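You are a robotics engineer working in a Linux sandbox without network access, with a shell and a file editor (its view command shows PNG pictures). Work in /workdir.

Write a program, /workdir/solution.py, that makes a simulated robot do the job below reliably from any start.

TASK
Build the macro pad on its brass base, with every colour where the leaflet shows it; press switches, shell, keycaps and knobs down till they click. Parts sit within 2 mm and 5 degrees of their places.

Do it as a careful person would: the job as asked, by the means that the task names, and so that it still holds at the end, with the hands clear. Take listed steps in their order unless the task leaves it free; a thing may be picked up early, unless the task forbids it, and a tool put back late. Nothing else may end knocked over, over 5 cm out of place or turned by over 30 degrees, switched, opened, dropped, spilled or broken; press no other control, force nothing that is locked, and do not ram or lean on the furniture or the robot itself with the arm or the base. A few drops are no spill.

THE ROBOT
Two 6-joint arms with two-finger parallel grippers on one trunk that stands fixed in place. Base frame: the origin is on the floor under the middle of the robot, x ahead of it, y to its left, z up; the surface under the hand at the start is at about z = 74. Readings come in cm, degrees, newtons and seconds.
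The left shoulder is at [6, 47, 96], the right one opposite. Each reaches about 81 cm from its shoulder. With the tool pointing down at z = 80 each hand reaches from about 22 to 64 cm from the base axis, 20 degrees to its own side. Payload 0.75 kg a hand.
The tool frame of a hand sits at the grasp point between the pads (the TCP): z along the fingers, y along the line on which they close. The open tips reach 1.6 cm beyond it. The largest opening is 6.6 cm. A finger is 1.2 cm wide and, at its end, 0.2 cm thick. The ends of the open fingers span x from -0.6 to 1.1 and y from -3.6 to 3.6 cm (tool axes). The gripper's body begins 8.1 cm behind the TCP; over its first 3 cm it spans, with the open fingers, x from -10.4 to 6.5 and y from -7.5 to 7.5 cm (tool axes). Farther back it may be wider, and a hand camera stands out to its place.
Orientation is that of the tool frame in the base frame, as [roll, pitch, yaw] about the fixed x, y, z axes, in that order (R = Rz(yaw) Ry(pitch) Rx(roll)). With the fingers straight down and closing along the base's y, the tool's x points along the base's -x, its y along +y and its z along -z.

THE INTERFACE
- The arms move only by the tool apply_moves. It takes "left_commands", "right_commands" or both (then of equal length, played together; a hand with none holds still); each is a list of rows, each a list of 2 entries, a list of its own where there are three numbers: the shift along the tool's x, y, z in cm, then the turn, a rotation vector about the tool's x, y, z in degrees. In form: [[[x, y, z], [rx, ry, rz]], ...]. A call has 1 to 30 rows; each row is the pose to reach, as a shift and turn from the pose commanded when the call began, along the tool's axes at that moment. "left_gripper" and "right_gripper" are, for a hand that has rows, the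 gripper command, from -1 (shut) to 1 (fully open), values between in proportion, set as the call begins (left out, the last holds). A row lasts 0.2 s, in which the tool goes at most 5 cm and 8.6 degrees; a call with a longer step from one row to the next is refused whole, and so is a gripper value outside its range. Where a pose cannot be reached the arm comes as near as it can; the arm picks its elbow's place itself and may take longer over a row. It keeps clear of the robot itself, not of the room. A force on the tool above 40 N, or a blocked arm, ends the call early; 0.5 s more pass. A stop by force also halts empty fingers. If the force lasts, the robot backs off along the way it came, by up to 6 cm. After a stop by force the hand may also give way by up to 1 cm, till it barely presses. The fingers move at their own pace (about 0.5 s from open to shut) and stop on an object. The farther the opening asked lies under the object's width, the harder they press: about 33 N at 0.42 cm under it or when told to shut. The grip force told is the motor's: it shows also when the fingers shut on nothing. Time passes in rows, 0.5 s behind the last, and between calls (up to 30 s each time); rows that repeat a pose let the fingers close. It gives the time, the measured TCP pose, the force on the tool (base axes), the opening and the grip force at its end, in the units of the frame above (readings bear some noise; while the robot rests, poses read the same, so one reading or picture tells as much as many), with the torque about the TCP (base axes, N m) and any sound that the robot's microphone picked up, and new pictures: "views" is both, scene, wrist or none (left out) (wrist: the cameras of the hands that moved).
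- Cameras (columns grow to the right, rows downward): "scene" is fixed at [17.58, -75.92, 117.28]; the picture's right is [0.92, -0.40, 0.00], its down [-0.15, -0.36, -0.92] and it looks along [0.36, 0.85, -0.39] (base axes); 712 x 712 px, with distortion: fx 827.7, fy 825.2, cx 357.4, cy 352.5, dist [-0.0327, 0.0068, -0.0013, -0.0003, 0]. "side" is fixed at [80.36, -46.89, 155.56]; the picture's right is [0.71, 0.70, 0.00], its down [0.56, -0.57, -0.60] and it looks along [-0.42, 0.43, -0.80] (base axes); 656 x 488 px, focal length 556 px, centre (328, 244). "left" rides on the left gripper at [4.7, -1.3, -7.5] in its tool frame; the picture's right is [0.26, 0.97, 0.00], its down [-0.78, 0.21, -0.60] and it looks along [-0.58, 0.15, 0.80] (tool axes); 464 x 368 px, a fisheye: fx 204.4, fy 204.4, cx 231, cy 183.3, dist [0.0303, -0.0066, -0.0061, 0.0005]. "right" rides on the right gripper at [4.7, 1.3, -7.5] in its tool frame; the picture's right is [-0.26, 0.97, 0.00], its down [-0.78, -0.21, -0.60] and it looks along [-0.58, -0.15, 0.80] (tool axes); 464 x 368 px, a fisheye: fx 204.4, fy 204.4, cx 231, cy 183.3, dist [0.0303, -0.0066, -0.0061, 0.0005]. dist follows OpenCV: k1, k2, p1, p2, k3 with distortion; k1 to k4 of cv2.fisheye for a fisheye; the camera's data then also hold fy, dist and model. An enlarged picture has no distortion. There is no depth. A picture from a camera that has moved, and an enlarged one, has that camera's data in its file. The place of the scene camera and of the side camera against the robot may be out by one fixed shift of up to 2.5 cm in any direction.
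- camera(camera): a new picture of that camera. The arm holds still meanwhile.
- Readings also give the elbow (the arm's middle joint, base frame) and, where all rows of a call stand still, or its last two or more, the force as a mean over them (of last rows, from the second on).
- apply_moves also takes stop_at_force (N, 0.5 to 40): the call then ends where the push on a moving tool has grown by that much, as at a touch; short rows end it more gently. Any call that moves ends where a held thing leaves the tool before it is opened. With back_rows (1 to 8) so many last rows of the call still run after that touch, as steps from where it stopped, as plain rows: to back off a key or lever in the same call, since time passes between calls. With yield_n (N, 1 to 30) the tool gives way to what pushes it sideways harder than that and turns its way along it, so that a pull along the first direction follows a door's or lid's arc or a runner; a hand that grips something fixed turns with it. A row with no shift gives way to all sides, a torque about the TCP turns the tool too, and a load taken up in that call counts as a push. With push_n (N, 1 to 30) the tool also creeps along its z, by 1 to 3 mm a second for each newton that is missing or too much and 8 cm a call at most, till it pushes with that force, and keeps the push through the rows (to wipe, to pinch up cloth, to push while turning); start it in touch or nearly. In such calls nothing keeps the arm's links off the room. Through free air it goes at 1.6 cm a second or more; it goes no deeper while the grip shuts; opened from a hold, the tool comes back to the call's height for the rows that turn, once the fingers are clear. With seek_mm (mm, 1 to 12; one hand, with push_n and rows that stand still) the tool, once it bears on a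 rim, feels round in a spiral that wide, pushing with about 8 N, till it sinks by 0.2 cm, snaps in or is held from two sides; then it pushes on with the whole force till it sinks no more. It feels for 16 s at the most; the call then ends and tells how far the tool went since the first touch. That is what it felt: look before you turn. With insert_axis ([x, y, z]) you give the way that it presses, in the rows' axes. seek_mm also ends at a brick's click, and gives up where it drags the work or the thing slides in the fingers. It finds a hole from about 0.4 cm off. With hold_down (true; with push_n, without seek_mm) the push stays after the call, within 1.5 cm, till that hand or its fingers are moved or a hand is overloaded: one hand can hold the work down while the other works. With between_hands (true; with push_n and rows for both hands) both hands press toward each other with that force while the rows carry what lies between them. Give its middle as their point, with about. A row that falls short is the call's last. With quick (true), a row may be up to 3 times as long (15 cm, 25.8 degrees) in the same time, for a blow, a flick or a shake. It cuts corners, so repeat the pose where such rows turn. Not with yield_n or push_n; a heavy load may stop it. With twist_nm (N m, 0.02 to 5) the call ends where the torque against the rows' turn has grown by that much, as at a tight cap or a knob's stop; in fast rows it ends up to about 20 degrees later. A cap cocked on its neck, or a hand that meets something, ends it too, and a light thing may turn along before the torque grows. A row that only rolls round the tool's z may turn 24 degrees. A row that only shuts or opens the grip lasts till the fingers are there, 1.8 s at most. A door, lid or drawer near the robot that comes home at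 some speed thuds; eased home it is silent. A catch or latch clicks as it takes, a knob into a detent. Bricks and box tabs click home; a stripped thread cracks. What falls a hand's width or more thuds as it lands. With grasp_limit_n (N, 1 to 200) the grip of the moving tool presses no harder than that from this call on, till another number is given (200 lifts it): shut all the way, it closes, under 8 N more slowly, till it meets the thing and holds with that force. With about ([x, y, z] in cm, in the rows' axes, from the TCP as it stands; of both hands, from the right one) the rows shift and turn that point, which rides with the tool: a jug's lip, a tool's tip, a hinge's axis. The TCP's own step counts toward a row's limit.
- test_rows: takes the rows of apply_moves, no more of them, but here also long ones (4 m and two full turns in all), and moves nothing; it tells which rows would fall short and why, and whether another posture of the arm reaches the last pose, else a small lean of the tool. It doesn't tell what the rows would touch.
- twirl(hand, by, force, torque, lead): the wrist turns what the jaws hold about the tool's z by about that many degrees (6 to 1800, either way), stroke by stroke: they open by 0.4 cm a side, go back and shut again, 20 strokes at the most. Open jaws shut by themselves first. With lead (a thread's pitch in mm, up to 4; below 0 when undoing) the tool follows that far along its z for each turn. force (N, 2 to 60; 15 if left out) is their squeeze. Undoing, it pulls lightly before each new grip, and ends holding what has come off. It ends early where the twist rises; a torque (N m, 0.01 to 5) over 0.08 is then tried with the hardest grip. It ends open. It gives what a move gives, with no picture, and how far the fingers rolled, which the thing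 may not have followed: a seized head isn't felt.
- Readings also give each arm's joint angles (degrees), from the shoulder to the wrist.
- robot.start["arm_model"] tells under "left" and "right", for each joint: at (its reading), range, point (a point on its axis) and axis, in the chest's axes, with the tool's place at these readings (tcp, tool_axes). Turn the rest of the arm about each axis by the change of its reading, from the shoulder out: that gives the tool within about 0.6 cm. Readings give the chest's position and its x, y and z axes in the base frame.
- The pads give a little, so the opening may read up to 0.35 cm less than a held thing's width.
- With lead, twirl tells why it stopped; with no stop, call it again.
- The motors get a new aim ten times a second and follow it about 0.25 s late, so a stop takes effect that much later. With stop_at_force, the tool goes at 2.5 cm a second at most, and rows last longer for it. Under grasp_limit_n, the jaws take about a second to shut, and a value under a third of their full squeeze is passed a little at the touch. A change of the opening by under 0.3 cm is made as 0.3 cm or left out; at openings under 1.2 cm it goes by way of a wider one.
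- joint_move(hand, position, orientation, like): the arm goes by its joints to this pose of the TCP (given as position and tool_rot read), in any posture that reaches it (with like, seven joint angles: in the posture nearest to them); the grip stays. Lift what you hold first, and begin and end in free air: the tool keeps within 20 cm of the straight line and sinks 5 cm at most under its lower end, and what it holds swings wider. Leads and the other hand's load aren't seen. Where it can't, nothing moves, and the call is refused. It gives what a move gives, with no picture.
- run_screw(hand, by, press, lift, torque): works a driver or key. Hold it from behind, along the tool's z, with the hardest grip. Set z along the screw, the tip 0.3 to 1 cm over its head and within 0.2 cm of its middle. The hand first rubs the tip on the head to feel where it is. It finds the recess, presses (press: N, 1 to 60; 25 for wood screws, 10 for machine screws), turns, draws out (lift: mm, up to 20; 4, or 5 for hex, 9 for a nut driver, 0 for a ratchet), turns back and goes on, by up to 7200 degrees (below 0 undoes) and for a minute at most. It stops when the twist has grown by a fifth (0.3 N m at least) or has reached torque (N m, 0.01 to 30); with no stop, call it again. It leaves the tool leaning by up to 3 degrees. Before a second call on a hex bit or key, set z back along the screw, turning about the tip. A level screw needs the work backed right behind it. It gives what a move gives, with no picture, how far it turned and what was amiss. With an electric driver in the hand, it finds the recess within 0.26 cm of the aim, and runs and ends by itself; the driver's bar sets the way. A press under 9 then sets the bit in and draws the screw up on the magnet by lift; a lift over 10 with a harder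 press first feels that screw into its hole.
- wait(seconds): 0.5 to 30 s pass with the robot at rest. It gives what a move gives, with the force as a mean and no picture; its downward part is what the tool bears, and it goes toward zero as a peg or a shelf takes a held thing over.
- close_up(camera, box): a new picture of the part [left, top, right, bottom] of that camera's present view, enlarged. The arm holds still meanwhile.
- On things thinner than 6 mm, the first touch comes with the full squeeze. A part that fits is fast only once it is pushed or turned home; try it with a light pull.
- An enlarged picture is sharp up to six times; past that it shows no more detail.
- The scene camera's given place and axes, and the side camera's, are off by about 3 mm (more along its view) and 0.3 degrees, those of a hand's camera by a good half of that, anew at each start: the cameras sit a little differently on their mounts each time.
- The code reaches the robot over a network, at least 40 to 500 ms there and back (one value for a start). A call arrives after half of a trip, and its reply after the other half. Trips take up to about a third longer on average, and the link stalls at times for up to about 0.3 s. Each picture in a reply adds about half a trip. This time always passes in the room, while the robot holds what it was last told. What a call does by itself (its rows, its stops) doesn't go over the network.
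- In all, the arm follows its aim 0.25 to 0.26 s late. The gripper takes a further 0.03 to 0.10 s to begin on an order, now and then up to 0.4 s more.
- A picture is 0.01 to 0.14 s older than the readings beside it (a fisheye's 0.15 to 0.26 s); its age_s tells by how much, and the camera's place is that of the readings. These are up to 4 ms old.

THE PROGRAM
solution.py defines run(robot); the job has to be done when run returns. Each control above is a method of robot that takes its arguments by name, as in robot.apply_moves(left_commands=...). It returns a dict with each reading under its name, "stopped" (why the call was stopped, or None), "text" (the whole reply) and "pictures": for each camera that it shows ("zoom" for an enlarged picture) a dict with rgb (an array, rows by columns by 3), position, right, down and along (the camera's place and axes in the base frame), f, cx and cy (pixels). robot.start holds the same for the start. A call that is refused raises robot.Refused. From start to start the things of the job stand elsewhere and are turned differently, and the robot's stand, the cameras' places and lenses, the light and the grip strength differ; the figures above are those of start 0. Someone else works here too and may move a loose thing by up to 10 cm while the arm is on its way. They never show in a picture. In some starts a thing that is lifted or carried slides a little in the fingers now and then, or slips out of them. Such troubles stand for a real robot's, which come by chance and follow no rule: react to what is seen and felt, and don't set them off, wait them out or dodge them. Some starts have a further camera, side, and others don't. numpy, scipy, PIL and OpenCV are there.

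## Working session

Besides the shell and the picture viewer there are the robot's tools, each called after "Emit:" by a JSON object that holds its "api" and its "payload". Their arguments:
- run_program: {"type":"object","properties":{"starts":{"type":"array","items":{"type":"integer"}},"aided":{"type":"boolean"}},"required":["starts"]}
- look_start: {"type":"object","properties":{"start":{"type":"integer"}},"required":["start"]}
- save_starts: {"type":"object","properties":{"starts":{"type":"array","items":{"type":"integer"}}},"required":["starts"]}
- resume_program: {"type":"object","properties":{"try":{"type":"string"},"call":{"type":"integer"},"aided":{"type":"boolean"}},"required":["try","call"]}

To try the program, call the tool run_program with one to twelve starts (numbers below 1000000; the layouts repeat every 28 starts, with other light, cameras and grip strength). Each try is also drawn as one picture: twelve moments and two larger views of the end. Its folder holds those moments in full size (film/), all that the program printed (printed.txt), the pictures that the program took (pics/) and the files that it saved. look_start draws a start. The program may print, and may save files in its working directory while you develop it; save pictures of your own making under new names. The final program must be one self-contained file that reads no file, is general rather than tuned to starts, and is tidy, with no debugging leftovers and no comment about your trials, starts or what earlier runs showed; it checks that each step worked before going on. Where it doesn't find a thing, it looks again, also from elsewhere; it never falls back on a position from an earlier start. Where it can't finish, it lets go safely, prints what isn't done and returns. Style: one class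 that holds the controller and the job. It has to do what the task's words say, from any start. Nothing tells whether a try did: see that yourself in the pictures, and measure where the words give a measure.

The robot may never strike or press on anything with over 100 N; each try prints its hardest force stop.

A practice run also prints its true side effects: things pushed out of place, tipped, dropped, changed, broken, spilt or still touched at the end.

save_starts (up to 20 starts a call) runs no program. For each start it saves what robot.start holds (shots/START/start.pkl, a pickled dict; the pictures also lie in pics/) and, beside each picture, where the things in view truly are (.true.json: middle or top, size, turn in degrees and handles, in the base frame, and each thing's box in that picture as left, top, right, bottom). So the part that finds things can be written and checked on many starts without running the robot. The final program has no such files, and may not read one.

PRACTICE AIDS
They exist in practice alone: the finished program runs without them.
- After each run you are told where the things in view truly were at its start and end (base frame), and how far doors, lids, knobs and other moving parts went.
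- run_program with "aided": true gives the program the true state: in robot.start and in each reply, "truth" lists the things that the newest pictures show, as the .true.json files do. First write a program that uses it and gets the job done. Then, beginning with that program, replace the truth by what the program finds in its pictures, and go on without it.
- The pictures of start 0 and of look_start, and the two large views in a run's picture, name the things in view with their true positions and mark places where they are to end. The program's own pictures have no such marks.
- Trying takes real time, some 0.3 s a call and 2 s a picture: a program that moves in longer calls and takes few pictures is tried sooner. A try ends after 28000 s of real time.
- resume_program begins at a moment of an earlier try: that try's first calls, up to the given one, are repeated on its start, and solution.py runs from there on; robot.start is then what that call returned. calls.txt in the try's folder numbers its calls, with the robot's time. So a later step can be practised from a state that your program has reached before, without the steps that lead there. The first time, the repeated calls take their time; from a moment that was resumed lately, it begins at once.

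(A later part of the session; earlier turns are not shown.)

```bash
cd /workdir && cat src/20_parts.py && cat dev/hook.py && cat tmp/full.py && cat tmp/e7.py && cat lg.sh
```

```text
# ---------------------------------------------------------------- the hand and the parts

def finger_shape(opening):
    """Both fingers in the tool frame: two wedges, and blocks for their knuckles."""
    pieces = []
    for side in (1, -1):
        rings = []
        for z, x0, x1, y0, y1 in ((-3.48, -1.92, 1.84, 0.5, 2.41), (1.52, -0.11, 0.88, 0.007, 0.195)):
            ya, yb = sorted([side * (opening / 2 + y0), side * (opening / 2 + y1)])
            rings.append([(x0, ya, z), (x1, ya, z), (x1, yb, z), (x0, yb, z)])
        pieces.append(body(rings, [0, 1], sharp=1))
        knuckle = ((0.6, -3.2), (2.0, -3.2), (3.2, -4.9), (3.3, -6.3), (2.3, -7.3), (0.6, -7.3))
        pieces.append(solid([(x, side * (opening / 2 + y), z) for x, z in knuckle for y in (0.48, 2.7)]))
        pieces.append(block((-3.2, 2.0), (side * (opening / 2 + 0.48), side * (opening / 2 + 2.7)), (-8, -3.4)))
    return shape(*pieces, block((-10.4, 2.0), (-7.5, 7.5), (-11, -7.9)))


# A part's own frame has z up from its underside. On the pad, x runs from the keys to the knobs.
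PITCH = 1.905
SLOTS = [-6.4 + PITCH * k for k in range(5)]
SHAFTS = [3.9, 6.7]
PINS = [(-8.0, -1.2), (8.0, -1.2)]
FINE = 0.05


def ring(z, r, at=(0, 0), step=0.1):
    return drawn(outline(z, r, r, r, at), step)


def post(levels, at=(0, 0), step=0.1):
    """Round body through levels of (z, radius, crease)."""
    return loft([(z, r, r, r, crease) for z, r, crease in levels], at, step)


def fourfold(z, corners):
    """Printed mark made of a quarter's corners, repeated round the middle."""
    turns = [(1, 0), (0, 1), (-1, 0), (0, -1)]
    return drawn([(c * x - s * y, s * x + c * y, z) for c, s in turns for x, y in corners], FINE)


def base_shape():
    posts = [(x, y) for x in (-8, 8) for y in (-1.2, 1.2)] + [(0, -1.4), (0, 1.4)]
    return shape(loft([(0.16, 9.1, 2.6, 0.45, 1), (1.04, 9.1, 2.6, 0.45, 0), (1.09, 9.05, 2.55, 0.4, 1)]),
                 *[post([(1.09, 0.41, 1), (1.5, 0.41, 1)], at) for at in posts],
                 *[post([(1.5, 0.19, 0), (1.97, 0.19, 0), (2.3, 0.04, 0)], at) for at in PINS])


def board_shape():
    return shape(slab(0, 0.16, 8.6, 2.1, 0.3, foot=0),
                 *[ring(0.16, r, at) for at in PINS for r in (0.22, 0.373)],
                 *[ring(0.16, 0.22, (x, 0)) for x in SLOTS],
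                 *[slab(0.16, 0.76, 0.58, 0.58, 0.02, (x, 0)) for x in SHAFTS],
                 *[post([(0.76, 0.305, 0), (2.17, 0.305, 0), (2.35, 0.2, 1)], (x, 0)) for x in SHAFTS])


def plate_shape():
    return shape(slab(0.35, 0.5, 8.6, 2.1, 0.3, foot=0), block((-8.5, 8.5), (-2, 2), (0.02, 0.35)),
                 *[ring(0.5, 0.22, at) for at in PINS],
                 *[drawn(outline(0.5, 0.71, 0.71, 0.01, (x, 0))) for x in SLOTS + SHAFTS])


def shell_shape():
    return shape(slab(0, 1.6, 9.1, 2.6, 0.45), drawn(outline(1.6, 4.81, 1.02, 0.02, (SLOTS[2], 0))),
                 *[ring(1.6, 0.44, (x, 0)) for x in SHAFTS])


def switch_shape():
    return shape(post([(-0.3, 0.112, 1), (-0.19, 0.18, 0), (0, 0.18, 1)], step=FINE),
                 loft([(0, 0.6, 0.6, 0.05, 1), (0.2, 0.69, 0.69, 0.05, 0), (0.5, 0.69, 0.69, 0.05, 0)], step=FINE),
                 slab(0.5, 0.61, 0.78, 0.78, 0.02, step=FINE),
                 loft([(0.61, 0.697, 0.697, 0.09, 1), (1.125, 0.643, 0.643, 0.11, 1), (1.18, 0.53, 0.53, 0.06, 0)],
                      step=FINE),
                 slab(1.18, 1.52, 0.194, 0.056, 0.01, step=FINE, foot=0),
                 slab(1.18, 1.52, 0.056, 0.194, 0.01, step=FINE, foot=0),
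                 drawn(outline(1.18, 0.331, 0.331, 0.01), FINE))


def keycap_shape(colour):
    top = 1.175
    mark = {"red": ring(top, 0.35, step=FINE),
            "yellow": fourfold(top, [(0.46, 0), (0.11, 0.11)]),
            "green": fourfold(top, [(0.41, -0.1), (0.41, 0.1), (0.1, 0.1)]),
            "blue": fourfold(top, [(0.41, 0)]),
            "grey": fourfold(top, [(0.295, 0.295)])}[colour]
    levels = [(0, 0.904, 0.904, 0.08, 1), (0.522, 0.884, 0.884, 0.09, 0), (1.1, 0.755, 0.755, 0.21, 0),
              (top, 0.653, 0.653, 0.17, 0)]
    hollow = moved(shape(drawn(outline(0, 0.775, 0.775, 0.06), FINE), ring(-0.12, 0.288, step=FINE)), DOWN)
    return shape(loft(levels, step=FINE, hides=False), mark, hollow,
                 solid(np.vstack([outline(max(z, 0.12), hx, hy, r) for z, hx, hy, r, _ in levels])))


def knob_shape():
    return shape(post([(0, 0.942, 1), (1.4, 0.942, 1), (1.49, 0.851, 1)], step=FINE),
                 moved(ring(0, 0.302, step=FINE), DOWN))


def tray_shape(hx, hy, *rails):
    """A floor with a rim round it and rails on it."""
    rims = [block((s * hx, s * (hx - 0.3)), (-hy, hy), (0, 1.4)) for s in (1, -1)]
    rims += [block((-hx, hx), (s * hy, s * (hy - 0.3)), (0, 1.4)) for s in (1, -1)]
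    return shape(slab(0, 1.4, hx, hy, 0.6, step=0.3, hides=False), block((-hx, hx), (-hy, hy), (0, 0.4)), *rims, *rails)


# Each colour as the logarithms of red and blue over green, and of its brightness over the table's.
TONES = {"teal": (-0.83, 0.01, -0.3), "orange": (0.53, -0.59, 0), "purple": (0.37, 0.68, -0.2), "pink": (0.43, 0.21, 0),
         "white": (0, 0, 0.05), "red": (0.68, 0, 0), "yellow": (0.09, -0.79, 0.1), "green": (-0.53, -0.35, -0.2),
         "blue": (-0.24, 0.46, 0), "grey": (0, 0.03, -0.2), "gold": (0.13, -0.42, -0.1), "silver": (0, 0, -0.1),
         "brass": (0.24, -0.77, -0.15), "cream": (0.03, -0.03, 0.15), "black": (0, 0, -0.9)}

# half: half its length and width; corner: their radius; face: height of the outline that shows from above;
# rest: how high above the table it usually lies; period: the turn after which it looks the same;
# good: the least score that a fit of its shape must have; tips: height of the fingertips that hold it;
# squeeze: their force; seat: its height on the base; entry: how far above that it starts to mate;
# free: how near to its seat it must slide unforced; button: where a fingertip presses it till it clicks.
KINDS = {name: dict(zip("half corner face rest period good tips squeeze seat entry free button".split(), row))
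         for name, *row in [
    ("base", (9.1, 2.6), 0.45, 1.0, 0.0, 360, 0.38, 0.5, 20, 0.0, 0.0, 0.0, None),
    ("case tray", (11.75, 12.75), 0.6, 1.2, 0.0, 180, 0.47, 0.75, 200, 0.0, 0.0, 0.0, None),
    ("key tray", (11.75, 8.75), 0.6, 1.2, 0.0, 180, 0.55, 0.75, 200, 0.0, 0.0, 0.0, None),
    ("board", (8.6, 2.1), 0.3, 0.2, 1.2, 360, 0.55, -0.3, 200, 1.5, 0.9, 0.25, None),
    ("plate", (8.6, 2.1), 0.3, 0.5, 1.2, 360, 0.6, 0.05, 200, 1.66, 0.85, 0.2, None),
    ("switch", (0.78, 0.78), 0.1, 0.7, 1.2, 90, 0.3, 0.38, 30, 1.66, 0.8, 0.3, (0, 0, 1.52)),
    ("shell", (9.1, 2.6), 0.45, 1.5, 1.2, 360, 0.6, 0.65, 200, 1.1, 2.1, 0.45, (0, -1.8, 1.6)),
    ("keycap", (0.9, 0.9), 0.1, 0.5, 0.4, 90, 0.5, 0.22, 20, 2.76, 0.7, 0.25, (0, 0, 1.17)),
    ("knob", (0.95, 0.95), 0.95, 1.0, 0.4, 0, 0.42, 0.55, 200, 2.88, 1.0, 0.3, (0, 0, 1.5))]}


def things_of_the_job():
    """The base, the two trays, and then the parts in the leaflet's order, each at its place along the base."""
    switches = zip(("teal", "orange", "purple", "pink", "white"), SLOTS)
    keycaps = zip(("red", "yellow", "green", "blue", "grey"), SLOTS)
    rails = [slab(0.4, 1.2, 0.275, 11.8, 0.01, (x, 0), step=0.3, foot=0) for x in (-5, 5)]
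    rows = [("brass", "base", base_shape(), 0),
            ("black", "case tray", tray_shape(11.75, 12.75, *rails), 0),
            ("black", "key tray", tray_shape(11.75, 8.75, block((-9.9, 9.9), (4.4, 5.6), (0, 1.2))), 0),
            ("green", "board", board_shape(), 0), ("silver", "plate", plate_shape(), 0),
            *[(colour, "switch", switch_shape(), x) for colour, x in switches], ("cream", "shell", shell_shape(), 0),
            *[(colour, "keycap", keycap_shape(colour), x) for colour, x in keycaps],
            *[(colour, "knob", knob_shape(), x) for colour, x in zip(("gold", "silver"), SHAFTS)]]
    return [SimpleNamespace(name=f"{colour} {kind}", colour=colour, kind=kind, form=form, pose=None, known=False,
                            small=KINDS[kind]["half"][0] < 2, top=form.edges[:, 2].max(), home=None, clicked=False,
                            place=frame((x, 0, KINDS[kind]["seat"])), **KINDS[kind])
            for colour, kind, form, x in rows]


import pickle, time, traceback
np.set_printoptions(precision=2,suppress=True,linewidth=220)
LOG=open('log.txt','w',buffering=1)
def say(*a): print(*a,file=LOG)
def draw(v,items,others=(),k=1):
    im=cv2.resize(v.rgb[...,::-1],None,fx=k,fy=k,interpolation=cv2.INTER_CUBIC)
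    for i,(form,pose) in enumerate(items):
        s=seen_edges(v,form,pose,list(others)+[it for j,it in enumerate(items) if j!=i],4.0)
        for p in s.pixels: cv2.circle(im,tuple(np.round(((p+.5)*k-.5)*16).astype(int)),14,[(0,0,255),(255,0,255),(255,255,0)][i%3],-1,cv2.LINE_AA,4)
    return im
def p6(T): return np.r_[T[:3,3],turn_of(T@frame(turn=(0,0,-yaw_of(T))))[:2],yaw_of(T)]
class Dev(PadBuilder):
    def __init__(s,robot):
        s.n=0; s.truth={}; s.shots=0; s.t=0; s.log=[]; s.pics=0; s.depth=0; s.ctx=[]
        super().__init__(robot); s.note(robot.start)
    def note(s,r):
        held=[h.held.name for h in s.hands if h.held]
        for t in r.get('truth') or []:
            o=s.truth.get(t['name']); s.truth[t['name']]=t
            if o and 'size' in t and np.linalg.norm(np.subtract(o['centre'],t['centre']))>.45 and not any(all(w in t['name'].split() for w in n.split()) for n in held):
                say('   MOVED',s.n,t['name'],o['centre'],o['yaw'],'->',t['centre'],t['yaw'],'tilt',t['tilt'],t['foot_top_z'])
        s.t=r.get('t',s.t)
    def call(s,control,**k):
        s.n+=1; r=super().call(control,**k); s.note(r)
        if 'left_position' in r:
            for h in s.hands: h.force=np.array(r[h.name+'_ft_force'])
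            s.log.append((s.n,control,[(x.joints,x.force,x.tool,x.command) for x in s.hands]))
        for line in r['text'].split('\n'):
            if line.startswith('heard'): say('   SOUND',s.n,line[:200])
        if r.get('stopped'): say('   STOPPED',s.n,r['stopped'])
        return r
    def trd(s,name):
        for k,t in s.truth.items():
            if all(w in k.split() for w in name.split()): return t
    def true(s,name):
        t=s.trd(name); return frame((*t['centre'][:2],t['foot_top_z'][0]),(0,0,t['yaw'])) if t else None
    def err(s,thing):
        t=s.trd(thing.name)
        if not t: return ''
        return f"err {(p6(thing.pose)-p6(s.true(thing.name)))[[0,1,2,5]]} tilt {tilt_of(thing.pose):.1f}/{t['tilt']}"
    def picture(s,hand,box=None):
        v=super().picture(hand,box); s.pics+=1; v.index=s.pics; return v
    def match(s,hand,thing,views,guesses,doubt,others,*a):
        pose=guesses[0]; t=time.process_time(); f=super().match(hand,thing,views,guesses,doubt,others,*a); s.shots+=1; t=time.process_time()-t
        if views:
            ims=[cv2.resize(draw(v,[(thing.form,f.pose)],others),(464,464)) for v in views]; cv2.imwrite(f'v{s.shots:03d}_m.jpg',np.hstack(ims),[cv2.IMWRITE_JPEG_QUALITY,85])
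            pickle.dump(dict(views=[{k:x for k,x in vars(v).items() if k not in('rgb','slopes')} for v in views],form=thing.form if thing.kind=='base' else None,pose=pose,doubt=doubt,others=[p for _,p in others],opening=hand.opening,held=hand.held and hand.held.name,white=hand.white,found=f,name=thing.name,ctx=s.ctx[-1],true=s.trd(thing.name)),open(f'f{s.shots:03d}.pkl','wb'))
        say('  '*s.depth+f'[{s.n}] v{s.shots} {s.ctx[-1]} {thing.name}',p6(f.pose),'d',gap(pose,f.pose),f'{f.score:.2f} e{f.evidence:.0f} {t:.1f}s','' if f.ok else 'NO'); return f
    def lower(s,hand,goal,*a,**k):
        n=s.n; z=super().lower(hand,goal,*a,**k); say('  '*s.depth+f'[{s.n}] lower {s.n-n} {a}',gap(goal,s.where(hand)),hand.force,hand.opening); return z
    def bear(s,hand,force):
        z=hand.tool[2,3]; super().bear(hand,force); say('  '*s.depth+f'[{s.n}] bear {force} dz {hand.tool[2,3]-z:.2f}',hand.force,hand.opening)
    def keep(s,tag):
        d={k:v for k,v in vars(s).items() if k not in('robot','log')}
        for x in s.hands: x.eye.slopes=None
        pickle.dump(d,open(f'state_{s.n}.pkl','wb')); say(f'== {tag}: call {s.n} t {s.t:.0f}')
def traced(name,loud):
    inner=getattr(PadBuilder,name)
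    def f(s,*a,**k):
        thing=next((x for x in a if hasattr(x,'kind')),None)
        if name in('assemble','put_back'): s.keep(name+' '+thing.name)
        if loud: say('  '*s.depth+f'[{s.n}] > {name}',*[x.name for x in a if hasattr(x,'name')],*[x for x in a if isinstance(x,np.ndarray) and x.ndim==1],*[f'hold {p6(x.grip@frame(TIP)@inv(DOWN))} cost {x.cost:.2f}' for x in a if hasattr(x,'cost')])
        s.depth+=loud; s.ctx.append(name)
        try: r=inner(s,*a,**k)
        except Exception as e:
            if not getattr(e,'told',0): e.told=1; say('  '*s.depth+f'[{s.n}] TROUBLE in {name}: {e}','' if type(e) is Trouble else traceback.format_exc())
            raise
        finally: s.depth-=loud; s.ctx.pop()
        if name in('confirm','measure') and r: say('  '*s.depth+'   ',s.err(thing),'hand',a[0].error)
        if name=='seize': say('  '*s.depth+'    grip',a[0].opening,a[0].force)
        if name=='sits':
            A,B=s.true('base'),s.true(thing.name)
            say('  '*s.depth+'    SITS',r,*([p6(inv(A@thing.place)@B)[[0,1,2,5]],s.trd(thing.name)['tilt']] if A is not None and B is not None else []))
        return r
    setattr(Dev,name,f)
for n in 'assemble put_back fetch track_down look_out seize drag haul insert tap recover let_go stir put_down lies_ready ready_pad'.split():
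    if hasattr(PadBuilder,n): traced(n,1)
for n in 'examine confirm measure measure_grip sits pick search'.split(): traced(n,0)
def resumed(robot,path):
    b=Dev.__new__(Dev); vars(b).update(pickle.load(open('/workdir/runs/'+path+'.pkl','rb'))); b.robot=robot; b.log=[]; b.pics=0; b.mating=None; b.read(robot.start)
    for t,new in zip(b.things,things_of_the_job()):
        for k,v in vars(new).items():
            if not hasattr(t,k) or (t is not b.pad and (k in KINDS[t.kind] or k in('form','place'))): setattr(t,k,v)
    return b
def guarded(b,f):
    try: f()
    except Exception: say(traceback.format_exc()); print(traceback.format_exc()[-300:])
    finally: say('END',b.n,'t',b.t,'pics',b.pics,'cpu',time.process_time()); pickle.dump(b.log,open('joints.pkl','wb'))
def run(robot):
    b=Dev(robot); guarded(b,b.run)
def run(robot):
    np.set_printoptions(precision=1,suppress=True)
    print([l[:230] for l in robot.start['text'].split('\n') if 'reach' in l or 'stop' in l])
    print(robot.start['right_position'],robot.start['right_tool_rot'],robot.start['right_joint angles'],robot.start['right_gripper_width'])
    print(robot.start['arm_model']['right']['range'] if 'arm_model' in robot.start else '')
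    print([(t['name'],t['centre'],t['yaw'],t['tilt']) for t in robot.start.get('truth') or [] if 'orange' in t['name'] or 'base' in t['name']])
#!/bin/bash
# lg.sh run_start from to : log lines between two call numbers
d=$(ls -d /workdir/runs/*$1* | tail -1)
awk -v a=$2 -v b=$3 '{ if (match($0,/\[[0-9]+\]/)) n=substr($0,RSTART+1,RLENGTH-2)+0; if (n>=a && n<=b) print }' $d/log.txt | grep -v "${4:-MOVED}" | sed -e 's/^ *//' -e 's/  */ /g' -e 's/\[ /[/g' -e 's/ \]/]/g' | cut -c1-170
```

```bash
cd /workdir && cat src/10_geometry.py src/30_vision.py
```

```text
# ---------------------------------------------------------------- frames

def frame(p=(0, 0, 0), turn=(0, 0, 0)):
    """Rigid transform from a place (cm) and a rotation vector (degrees)."""
    T = np.eye(4)
    T[:3, :3] = Rotation.from_rotvec(turn, degrees=True).as_matrix()
    T[:3, 3] = p
    return T


def inv(T):
    out = np.eye(4)
    out[:3, :3] = T[:3, :3].T
    out[:3, 3] = -T[:3, :3].T @ T[:3, 3]
    return out


def apply(T, points):
    return np.asarray(points, float) @ T[:3, :3].T + T[:3, 3]


def turn_of(T):
    return Rotation.from_matrix(T[:3, :3]).as_rotvec(degrees=True)


def yaw_of(T):
    return np.degrees(np.arctan2(T[1, 0], T[0, 0]))


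def tilt_of(T):
    return np.degrees(np.arccos(np.clip(T[2, 2], -1, 1)))


def wrap(angle):
    return (angle + 180) % 360 - 180


def shifted(T, by):
    return frame(by) @ T


def levelled(T, z):
    return frame((*T[:2, 3], z), (0, 0, yaw_of(T)))


def apart(a, b):
    """Distance between two places, seen from above."""
    return np.hypot(a[0] - b[0], a[1] - b[1])


def unit(v):
    return v / (np.linalg.norm(v, axis=-1, keepdims=True) + 1e-12)


# ---------------------------------------------------------------- shapes
# A shape is a set of convex solids, which hide what lies behind them, and of
# points along its edges. An edge point is a row of: place, direction, the
# normals of the two faces that meet there, 1 for a crease or 0 for an edge
# that shows in outline only, and the length of edge that the point stands for.

def shape(*pieces):
    return SimpleNamespace(edges=np.vstack([np.zeros((0, 14))] + [p.edges for p in pieces]),
                           solids=[s for p in pieces for s in p.solids])


def edge_points(a, b, n1, n2, crease, step):
    length = np.linalg.norm(b - a)
    if length < 1e-4:
        return np.zeros((0, 14))
    n = max(1, int(np.ceil(length / step - 0.013)))
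    places = a + np.outer((np.arange(n) + 0.5) / n, b - a)
    return np.hstack([places, np.tile(np.r_[(b - a) / length, n1, n2, crease, length / n], (n, 1))])


def solid(points):
    points = np.asarray(points, float)
    planes = np.unique(np.round(ConvexHull(points).equations, 4), axis=0)
    middle = (points.min(0) + points.max(0)) / 2
    hull = SimpleNamespace(planes=planes, middle=middle, radius=np.linalg.norm(points - middle, axis=1).max())
    return SimpleNamespace(edges=np.zeros((0, 14)), solids=[hull])


def block(xs, ys, zs):
    return solid([(x, y, z) for x in xs for y in ys for z in zs])


def outline(z, hx, hy, r, at=(0, 0)):
    """Corners of a rounded rectangle; with r = hx = hy it is a circle."""
    angles = np.radians(np.linspace(0, 90, 7))
    quarters = [np.c_[sx * (hx - r) + r * np.cos(angles + k * np.pi / 2),
                      sy * (hy - r) + r * np.sin(angles + k * np.pi / 2)]
                for k, (sx, sy) in enumerate([(1, 1), (-1, 1), (-1, -1), (1, -1)])]
    flat = np.vstack(quarters) + at
    return np.c_[flat, np.full(len(flat), z)]


def body(rings, creases, sharp=0, step=0.1, hides=True):
    """Convex body through anticlockwise rings of corners, from the lowest ring to the highest."""
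    rings = np.array(rings, float)
    rings = rings[:, np.linalg.norm(np.roll(rings, -1, 1) - rings, axis=2).max(0) > 1e-4]
    ahead = np.roll(rings, -1, 1)
    sides = unit(np.cross(ahead[1:] - rings[:-1], rings[1:] - ahead[:-1]))
    cap = np.tile([0, 0, 1.0], (1, rings.shape[1], 1))
    faces = np.concatenate([-cap, sides, cap])
    rows = []
    for k, crease in enumerate(creases):
        for i in range(rings.shape[1]):
            rows.append(edge_points(rings[k, i], ahead[k, i], faces[k, i], faces[k + 1, i], crease, step))
            if k:
                rows.append(edge_points(rings[k - 1, i], rings[k, i], faces[k, i - 1], faces[k, i], sharp, step))
    return SimpleNamespace(edges=np.vstack(rows), solids=solid(rings.reshape(-1, 3)).solids if hides else [])


def loft(levels, at=(0, 0), step=0.1, hides=True):
    """Convex body through level outlines, each (z, half x, half y, corner radius, crease)."""
    return body([outline(*level[:4], at) for level in levels], [level[4] for level in levels], 0, step, hides)


def slab(z0, z1, hx, hy, r, at=(0, 0), step=0.1, foot=1, hides=True):
    return loft([(z0, hx, hy, r, foot), (z1, hx, hy, r, 1)], at, step, hides)


def drawn(corners, step=0.1):
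    """Closed line on a face that looks up: the rim of a hole or a printed mark."""
    corners, up = np.asarray(corners, float), np.array([0, 0, 1.0])
    rows = [edge_points(a, b, up, up, 1, step) for a, b in zip(corners, np.roll(corners, -1, 0))]
    return SimpleNamespace(edges=np.vstack(rows), solids=[])


def moved(form, T):
    edges = form.edges.copy()
    edges[:, :3] = apply(T, edges[:, :3])
    for k in (3, 6, 9):
        edges[:, k:k + 3] = edges[:, k:k + 3] @ T[:3, :3].T
    return SimpleNamespace(edges=edges, solids=[
        SimpleNamespace(planes=s.planes @ inv(T), middle=apply(T, s.middle), radius=s.radius) for s in form.solids])


def grown(form, by):
    """The solids of a shape, each made larger all round."""
    return SimpleNamespace(edges=form.edges, solids=[
        SimpleNamespace(planes=s.planes - (0, 0, 0, by), middle=s.middle, radius=s.radius + 2 * by)
        for s in form.solids])


def hidden(form, eye, points):
    """Which points the solids of a shape hide from an eye, all in the shape's frame."""
    out = np.zeros(len(points), bool)
    rays = points - eye
    length = np.linalg.norm(rays, axis=1)
    rays = rays / length[:, None]
    for s in form.solids:
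        reach = s.middle - eye
        near = np.flatnonzero(~out & (reach @ reach - (rays @ reach) ** 2 < s.radius ** 2))
        if len(near):
            slope = rays[near] @ s.planes[:, :3].T
            cross = -(s.planes[:, :3] @ eye + s.planes[:, 3] + 0.006) / np.where(np.abs(slope) < 1e-9, 1e-9, slope)
            enter = np.where(slope < 0, cross, 0).max(1)
            leave = np.minimum(np.where(slope >= 0, cross, np.inf).min(1), length[near])
            out[near[enter < leave]] = True
    return out


def clearance(form, points):
    """About how far the nearest of the points lies outside the solids of a shape."""
    return min((points @ s.planes[:, :3].T + s.planes[:, 3]).max(1).min() for s in form.solids)


def doubt_of(shift, turn):
    """Covariance of a pose that may be off by about these amounts (cm, degrees) along and about its own axes."""
    return np.diag(np.r_[np.broadcast_to(shift, 3), np.broadcast_to(turn, 3)] ** 2.0)


def lever(T):
    """How a small shift and turn of a frame that stands at T show in the frame around it."""
    out = np.zeros((6, 6))
    out[:3, :3] = out[3:, 3:] = T[:3, :3]
    out[:3, 3:] = np.radians(np.cross(np.eye(3), T[:3, 3])) @ T[:3, :3]
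    return out


def change_of(T):
    return np.r_[T[:3, 3], turn_of(T)]


# ---------------------------------------------------------------- pictures

def view_of(picture):
    """A picture with its camera's place and the colour slopes that edges are sought in."""
    T = np.eye(4)
    T[:3, :3] = Rotation.from_matrix(np.array([picture[k] for k in ("right", "down", "along")]).T).as_matrix()
    T[:3, 3] = picture["position"]
    rgb = np.ascontiguousarray(picture["rgb"], np.uint8)
    return SimpleNamespace(rgb=rgb, T=T, f=np.array([picture["f"], picture.get("fy", picture["f"])], float),
                           c=np.array([picture["cx"], picture["cy"]], float) - 0.5,
                           model=picture.get("model"), dist=picture.get("dist"), slopes=None)


def halved(view):
    rows, columns = (n // 2 for n in view.rgb.shape[:2])
    rgb = cv2.resize(view.rgb[:2 * rows, :2 * columns], (columns, rows), interpolation=cv2.INTER_AREA)
    return SimpleNamespace(**{**vars(view), "rgb": rgb, "f": view.f / 2, "c": (view.c - 0.5) / 2, "slopes": None})


def project(view, points):
    """Pixels of points given in the camera's own frame."""
    x, y, z = np.moveaxis(points, -1, 0)
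    if view.model == "fisheye":
        rho = np.hypot(x, y) + 1e-9
        theta = np.arctan2(rho, z)
        scale = np.minimum(theta, 1.4)
        scale = theta * (1 + sum(k * scale ** (2 * i + 2) for i, k in enumerate(view.dist))) / rho
        x, y = x * scale, y * scale
    else:
        z = np.maximum(z, 1e-3)
        x, y = x / z, y / z
        if view.model == "radial":
            k1, k2, p1, p2, k3 = view.dist
            r = np.minimum(x * x + y * y, 1.0)
            s = 1 + k1 * r + k2 * r ** 2 + k3 * r ** 3
            x, y = x * s + 2 * p1 * x * y + p2 * (r + 2 * x * x), y * s + p1 * (r + 2 * y * y) + 2 * p2 * x * y
    return np.stack([x, y], -1) * view.f + view.c


def in_picture(view, pixels, margin=4):
    rows, columns = view.rgb.shape[:2]
    inside = (pixels > margin).all(-1) & (pixels < np.array([columns, rows]) - 1 - margin).all(-1)
    if view.model == "fisheye":
        inside &= np.linalg.norm(pixels - view.c, axis=-1) < columns * 0.475
    return inside


def sample(image, pixels):
    pixels = pixels.astype(np.float32)
    return cv2.remap(image, pixels[..., 0], pixels[..., 1], cv2.INTER_LINEAR, borderMode=cv2.BORDER_REPLICATE)


def slopes_of(view):
    if view.slopes is None:
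        light = cv2.GaussianBlur(view.rgb.astype(np.float32), (0, 0), 0.9)
        level = np.sqrt(light + 6)
        grey = level.mean(2, keepdims=True)
        level = grey + 1.6 * (level - grey)
        view.slopes = [cv2.Sobel(level, cv2.CV_32F, *d, ksize=3) / 8 for d in ((1, 0), (0, 1))]
    return view.slopes


def seen_edges(view, form, pose, others, gap=4.0):
    """Edge points of a shape that a view should show, about `gap` pixels apart.

    Gives their rows in form.edges, pixels, picture normals, how they move along
    these normals as the shape shifts and turns (cm, degrees), and their weights.
    """
    to_camera = inv(view.T) @ pose
    eye = inv(to_camera)[:3, 3]
    e = form.edges
    look = unit(eye - e[:, :3])
    a, b = (look * e[:, 6:9]).sum(1), (look * e[:, 9:12]).sum(1)
    rows = np.flatnonzero((a * b < 0) | ((e[:, 12] > 0) & (np.minimum(a, b) > 0.05)))
    rows = rows[in_picture(view, project(view, apply(to_camera, e[rows, :3])))]
    places = e[rows, :3]
    pixels = project(view, apply(to_camera, places))
    shift = np.stack([project(view, apply(to_camera, places + 0.01 * d)) - pixels for d in np.eye(3)], -1) / 0.01
    along = np.einsum("nij,nj->ni", shift, e[rows, 3:6])
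    length = np.linalg.norm(along, axis=1) * e[rows, 13]
    keep = np.diff(np.floor(np.cumsum(np.r_[0, length]) / gap)) > 0
    keep[keep] = ~hidden(form, eye, places[keep])
    for other, other_pose in others:
        T = inv(other_pose) @ pose
        keep[keep] = ~hidden(other, apply(T, eye), apply(T, places[keep]))
    normal = unit(along[keep])[:, ::-1] * [1, -1]
    move = np.einsum("ni,nij->nj", normal, shift[keep])
    move = np.hstack([move, np.radians(np.cross(places[keep], move))])
    return SimpleNamespace(rows=rows[keep], pixels=pixels[keep], normal=normal, move=move,
                           weight=np.clip(length[keep] / gap, 1, 2))


def edge_peaks(view, points, reach, most=6):
    """The likeliest picture edges across each point: their offsets in pixels and strengths (0 to 1)."""
    offsets = np.arange(-reach - 1, reach + 2)
    along = points.normal[:, ::-1] * [-1, 1]
    line = points.pixels[:, None] + offsets[None, :, None] * points.normal[:, None]
    gx, gy = (sum(sample(g, line + k * along[:, None]) for k in (-1.5, 0, 1.5)) / 3 for g in slopes_of(view))
    nx, ny = points.normal[:, 0, None, None], points.normal[:, 1, None, None]
    across = np.sqrt(((gx * nx + gy * ny) ** 2).mean(2))
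    askew = ((gx * ny - gy * nx) ** 2).mean(2)[:, 1:-1]
    left, mid, right = across[:, :-2], across[:, 1:-1], across[:, 2:]
    strength = (0.75 * mid ** 2 / (mid ** 2 + 0.13 ** 2) + 0.25 * mid / (mid + 0.6)) \
        * np.exp(-askew / (mid ** 2 + 1e-6) / 0.25) * ((mid > left) & (mid >= right))
    strength *= in_picture(view, line[:, 1:-1], 1)
    place = offsets[1:-1] + np.clip(0.5 * (right - left) / (2 * mid - left - right + 1e-9), -0.5, 0.5)
    best = np.argsort(-strength, 1)[:, :most]
    return np.take_along_axis(place, best, 1), np.take_along_axis(strength, best, 1)


def best_shift(move, weight, place, strength, root, rng):
    """Small change of pose that lays most edge points on picture edges, by narrowing random search.

    The change is root @ u, with u expected to be about normal.
    """
    gain = move @ root
    spread = np.sqrt((gain ** 2).sum(1))
    reach = int(np.abs(place).max()) + 2
    grid = np.arange(-reach, reach + 0.25, 0.5, dtype=np.float32)
    gaps = (grid[None, None] - place[:, :, None].astype(np.float32)) ** 2
    first = np.arange(len(move)) * len(grid)
    pool = np.zeros((1, gain.shape[1]))
    blur = max(1.0, float(np.median(spread)) * 0.35)
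    size = 1.2
    for level in range(9):
        table = (strength[:, :, None].astype(np.float32) * np.exp(gaps / (-2 * blur ** 2))).max(1)
        table[:, [0, -1]] = 0
        table = (table - table.mean(1, keepdims=True) * 0.5) * weight[:, None]
        count = 1500 if level == 0 else 500
        noise = rng.normal(size=(count, gain.shape[1]))
        if level:
            stiff = np.eye(gain.shape[1]) / size ** 2 + gain.T @ gain / (len(gain) * blur ** 2) * 3
            noise = noise @ np.linalg.cholesky(np.linalg.inv(stiff)).T
        tries = np.vstack([pool, pool[rng.integers(len(pool), size=count)] + noise * (1 if level else size)])
        cell = np.clip(((tries @ gain.T + reach) * 2 + 0.5).astype(np.int32), 0, len(grid) - 1)
        score = table.ravel()[cell + first].sum(1) / weight.sum() - 0.004 * (tries ** 2).sum(1)
        pool = tries[np.argsort(-score)[:max(4, 40 - 6 * level)]]
        blur, size = max(1.0, blur * 0.7), size * 0.85
    return root @ pool[0]


def fit(views, form, pose, doubt, others=(), seed=0):
    """Pose of a shape that best lays its edges on those in the views.

    `doubt` is the covariance of the first guess, as a shift and turn in the shape's
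    own frame. Gives the pose, its covariance, the share of the edge points that
    found an edge (`score`), and how many more did than would by chance (`evidence`).
    """
    rng, guess = np.random.default_rng(seed), pose
    root = np.linalg.cholesky(doubt)
    belief = np.linalg.inv(doubt)
    for narrow in (1.0, 0.3, 0.1, 0.0, 0.0):
        seen = [(v, seen_edges(v, form, pose, others)) for v in views]
        seen = [(v, s) for v, s in seen if len(s.rows)]
        if sum(len(s.rows) for _, s in seen) < 12:
            return SimpleNamespace(pose=guess, doubt=doubt, score=0.0, evidence=0.0)
        spreads = [narrow * np.median(np.linalg.norm(s.move @ root, axis=1)) for _, s in seen]
        if 0 < narrow < 1 and max(spreads) < 1.5:
            continue
        for k, (view, points) in enumerate(seen):
            while spreads[k] > 20 and len(points.rows) > 30:
                view, spreads[k] = halved(view), spreads[k] / 2
                points = seen_edges(view, form, pose, others)
            seen[k] = view, points
        seen = [(v, s) for v, s in seen if len(s.rows)]
        move = np.vstack([s.move for _, s in seen])
        weight = np.concatenate([s.weight for _, s in seen])
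        back = inv(pose) @ guess
        mean = np.r_[back[:3, 3], turn_of(back)]
        reach = int(np.clip(3 * max(spreads) + 4, 4, 64))
        peaks = [edge_peaks(v, s, reach, 9 if reach > 20 else 4) for v, s in seen]
        place, strength = (np.vstack(p) for p in zip(*peaks))
        change = np.zeros(6)
        if narrow:
            few = slice(None, None, 1 + len(move) // 300)
            change = best_shift(move[few], weight[few], place[few], strength[few], root * narrow, rng)
        for blur in (1.5, 1.2, 1.0, 0.8, 0.8, 0.8):
            miss = place - (move @ change)[:, None]
            like = strength * np.exp(-0.5 * (miss / blur) ** 2)
            share = like / (like.sum(1, keepdims=True) + 0.15)
            pull = share.sum(1) * weight * min(1.0, 60 / weight.sum()) / 0.7 ** 2
            aim = (share * place).sum(1) / (share.sum(1) + 1e-9)
            info = belief + (move.T * pull) @ move
            change = np.linalg.solve(info, belief @ mean + move.T @ (pull * aim))
        pose = pose @ frame(change[:3], change[3:])
    found = (strength * np.exp(-0.5 * ((place - (move @ change)[:, None]) / 1.2) ** 2)).max(1)
    return SimpleNamespace(pose=pose, doubt=np.linalg.inv(info), score=found @ weight / weight.sum(),
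                           evidence=(found - 0.25) @ weight)


def fit_anyhow(views, thing, middle, ray, others):
    """The best fit of a small thing that lies at any tilt and yaw, with its middle near a point of a line of sight."""
    doubt = doubt_of(0.25, 6)
    doubt[:3, :3] += 0.3 * np.outer(unit(ray), unit(ray))
    fits = []
    for tilt in np.linspace(0, 180, 8):
        for yaw in range(0, 360 if tilt % 180 else thing.period or 1, 18):
            pose = frame(middle, (0, 0, yaw)) @ frame(turn=(0, tilt, 0)) @ frame((0, 0, -thing.top / 2))
            own = lever(inv(pose) @ frame(middle))
            fits.append(fit(views, thing.form, pose, own @ doubt @ own.T, others))
    return max(fits, key=lambda found: found.evidence)


def tone_of(rgb):
    light = np.log(rgb.astype(np.float32) + 12)
    return np.stack([light[..., 0] - light[..., 1], light[..., 2] - light[..., 1], light.max(-1)], -1)


def likeness(tone, colour):
    """How nearly tones, measured against the table's, match a colour or a deeper shade of it (0 to 1)."""
    want = np.array(TONES[colour])
    depth = np.clip(tone[..., :2] @ want[:2] / (want[:2] @ want[:2] + 0.02), 1, 1.5)[..., None]
    hue = ((tone[..., :2] - depth * want[:2]) ** 2).sum(-1) / (0.13 + 0.25 * np.hypot(*want[:2])) ** 2
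    return np.exp(-0.5 * (hue + ((tone[..., 2] - want[2]) / 0.45) ** 2))


def shown(view, points, others):
    """Pixels of points in the room, and which of them the view shows."""
    pixels = project(view, apply(inv(view.T), points))
    seen = in_picture(view, pixels, 2)
    for form, pose in others:
        seen[seen] = ~hidden(form, apply(inv(pose), view.T[:3, 3]), apply(inv(pose), points[seen]))
    return pixels, seen


def level_grid(middle, reach, cell):
    steps = np.arange(-int(reach / cell), int(reach / cell) + 1) * cell
    return np.stack(np.meshgrid(steps, steps, [0]), -1)[:, :, 0] + middle


def table_tone(view, middle, others):
    """Tone of the bare table round a point: most of what lies there is grey, and the table is the lighter part."""
    pixels, seen = shown(view, level_grid(middle, 22, 0.5), others)
    tone = tone_of(sample(view.rgb, pixels)[seen])
    return np.r_[np.median(tone[:, :2], 0), np.percentile(tone[:, 2], 75)]


def sightings(view, thing, middle, white, others, most=4, within=18):
    """Scores and level poses of the likeliest places of a thing round a point of the table, by outline and colour."""
    size = np.hypot(*thing.half)
    cell = np.clip(size / 35, 0.13, 0.35)
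    grid = level_grid(middle + (0, 0, thing.rest + thing.face), within + size, cell)
    pixels, seen = shown(view, grid, others)
    plan = sample(cv2.GaussianBlur(view.rgb.astype(np.float32), (0, 0), 0.3 + 2 * cell), pixels)
    seen = cv2.erode(seen.astype(np.float32), np.ones((5, 5)))
    gx, gy = (cv2.Sobel(np.sqrt(plan + 6), cv2.CV_32F, *d, ksize=3) / 8 for d in ((1, 0), (0, 1)))
    power = (gx ** 2 + gy ** 2).mean(2) + 0.25 ** 2
    layers = [seen * layer for layer in ((gx ** 2 - gy ** 2).mean(2) / power, (2 * gx * gy).mean(2) / power,
                                         likeness(tone_of(plan) - white, thing.colour))]
    rim = drawn(outline(0, *thing.half, thing.corner), cell / 2).edges
    reach = int(size / cell) + 3
    best, yaws = np.zeros(seen.shape), np.zeros(seen.shape)
    for yaw in np.arange(0, min(max(thing.period, 1), 180), np.degrees(2 * cell / size)):
        turn = frame(turn=(0, 0, yaw))
        cells = np.round(apply(turn, rim[:, :3])[:, :2] / cell).astype(np.int32) + reach
        twice = 2 * (np.arctan2(rim[:, 4], rim[:, 3]) + np.radians(yaw + 90))
        masks = np.zeros((3, 2 * reach + 1, 2 * reach + 1), np.float32)
        np.add.at(masks[0], (cells[:, 1], cells[:, 0]), np.cos(twice) / len(rim))
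        np.add.at(masks[1], (cells[:, 1], cells[:, 0]), np.sin(twice) / len(rim))
        cv2.fillConvexPoly(masks[2], cv2.convexHull(cells), 1)
        masks[2] /= masks[2].sum()
        across, aslant, colour = (cv2.filter2D(layer.astype(np.float32), -1, mask, borderType=cv2.BORDER_CONSTANT)
                                  for layer, mask in zip(layers, masks))
        blob = (colour - cv2.GaussianBlur(colour, (0, 0), 2 * size / cell)).clip(0) * thing.small
        score = (cv2.GaussianBlur(across + aslant, (0, 0), 0.7) + 0.5 * blob) * colour
        yaws[score > best] = yaw
        best = np.maximum(best, score)
    found = []
    while len(found) < most and best.max() > max([0.1] + [score / 2.5 for score, _ in found]):
        k = np.unravel_index(best.argmax(), best.shape)
        found.append((best[k], frame(grid[k] - (0, 0, thing.face), (0, 0, yaws[k]))))
        best[np.linalg.norm(grid - grid[k], axis=2) < 1.5 * min(thing.half)] = 0
    return found


def colour_seen(views, thing, pose, white, others, colours):
    """Which of some colours a thing has, judged where it doesn't glare."""
    pixels = []
    for view in views:
        mask = np.zeros(view.rgb.shape[:2], np.uint8)
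        rim = seen_edges(view, thing.form, pose, others).pixels
        if len(rim) > 2:
            cv2.fillConvexPoly(mask, cv2.convexHull(rim.astype(np.int32)), 1)
            pixels.append(view.rgb[cv2.erode(mask, np.ones((7, 7))) > 0])
    pixels = np.vstack(pixels)
    weight = np.where(pixels.max(1) < 235, 1, 0.05)
    hue = (weight @ tone_of(pixels) / (weight.sum() + 1e-9) - white)[:2]
    return min(colours, key=lambda colour: np.linalg.norm(hue - 0.8 * np.array(TONES[colour][:2])))
```

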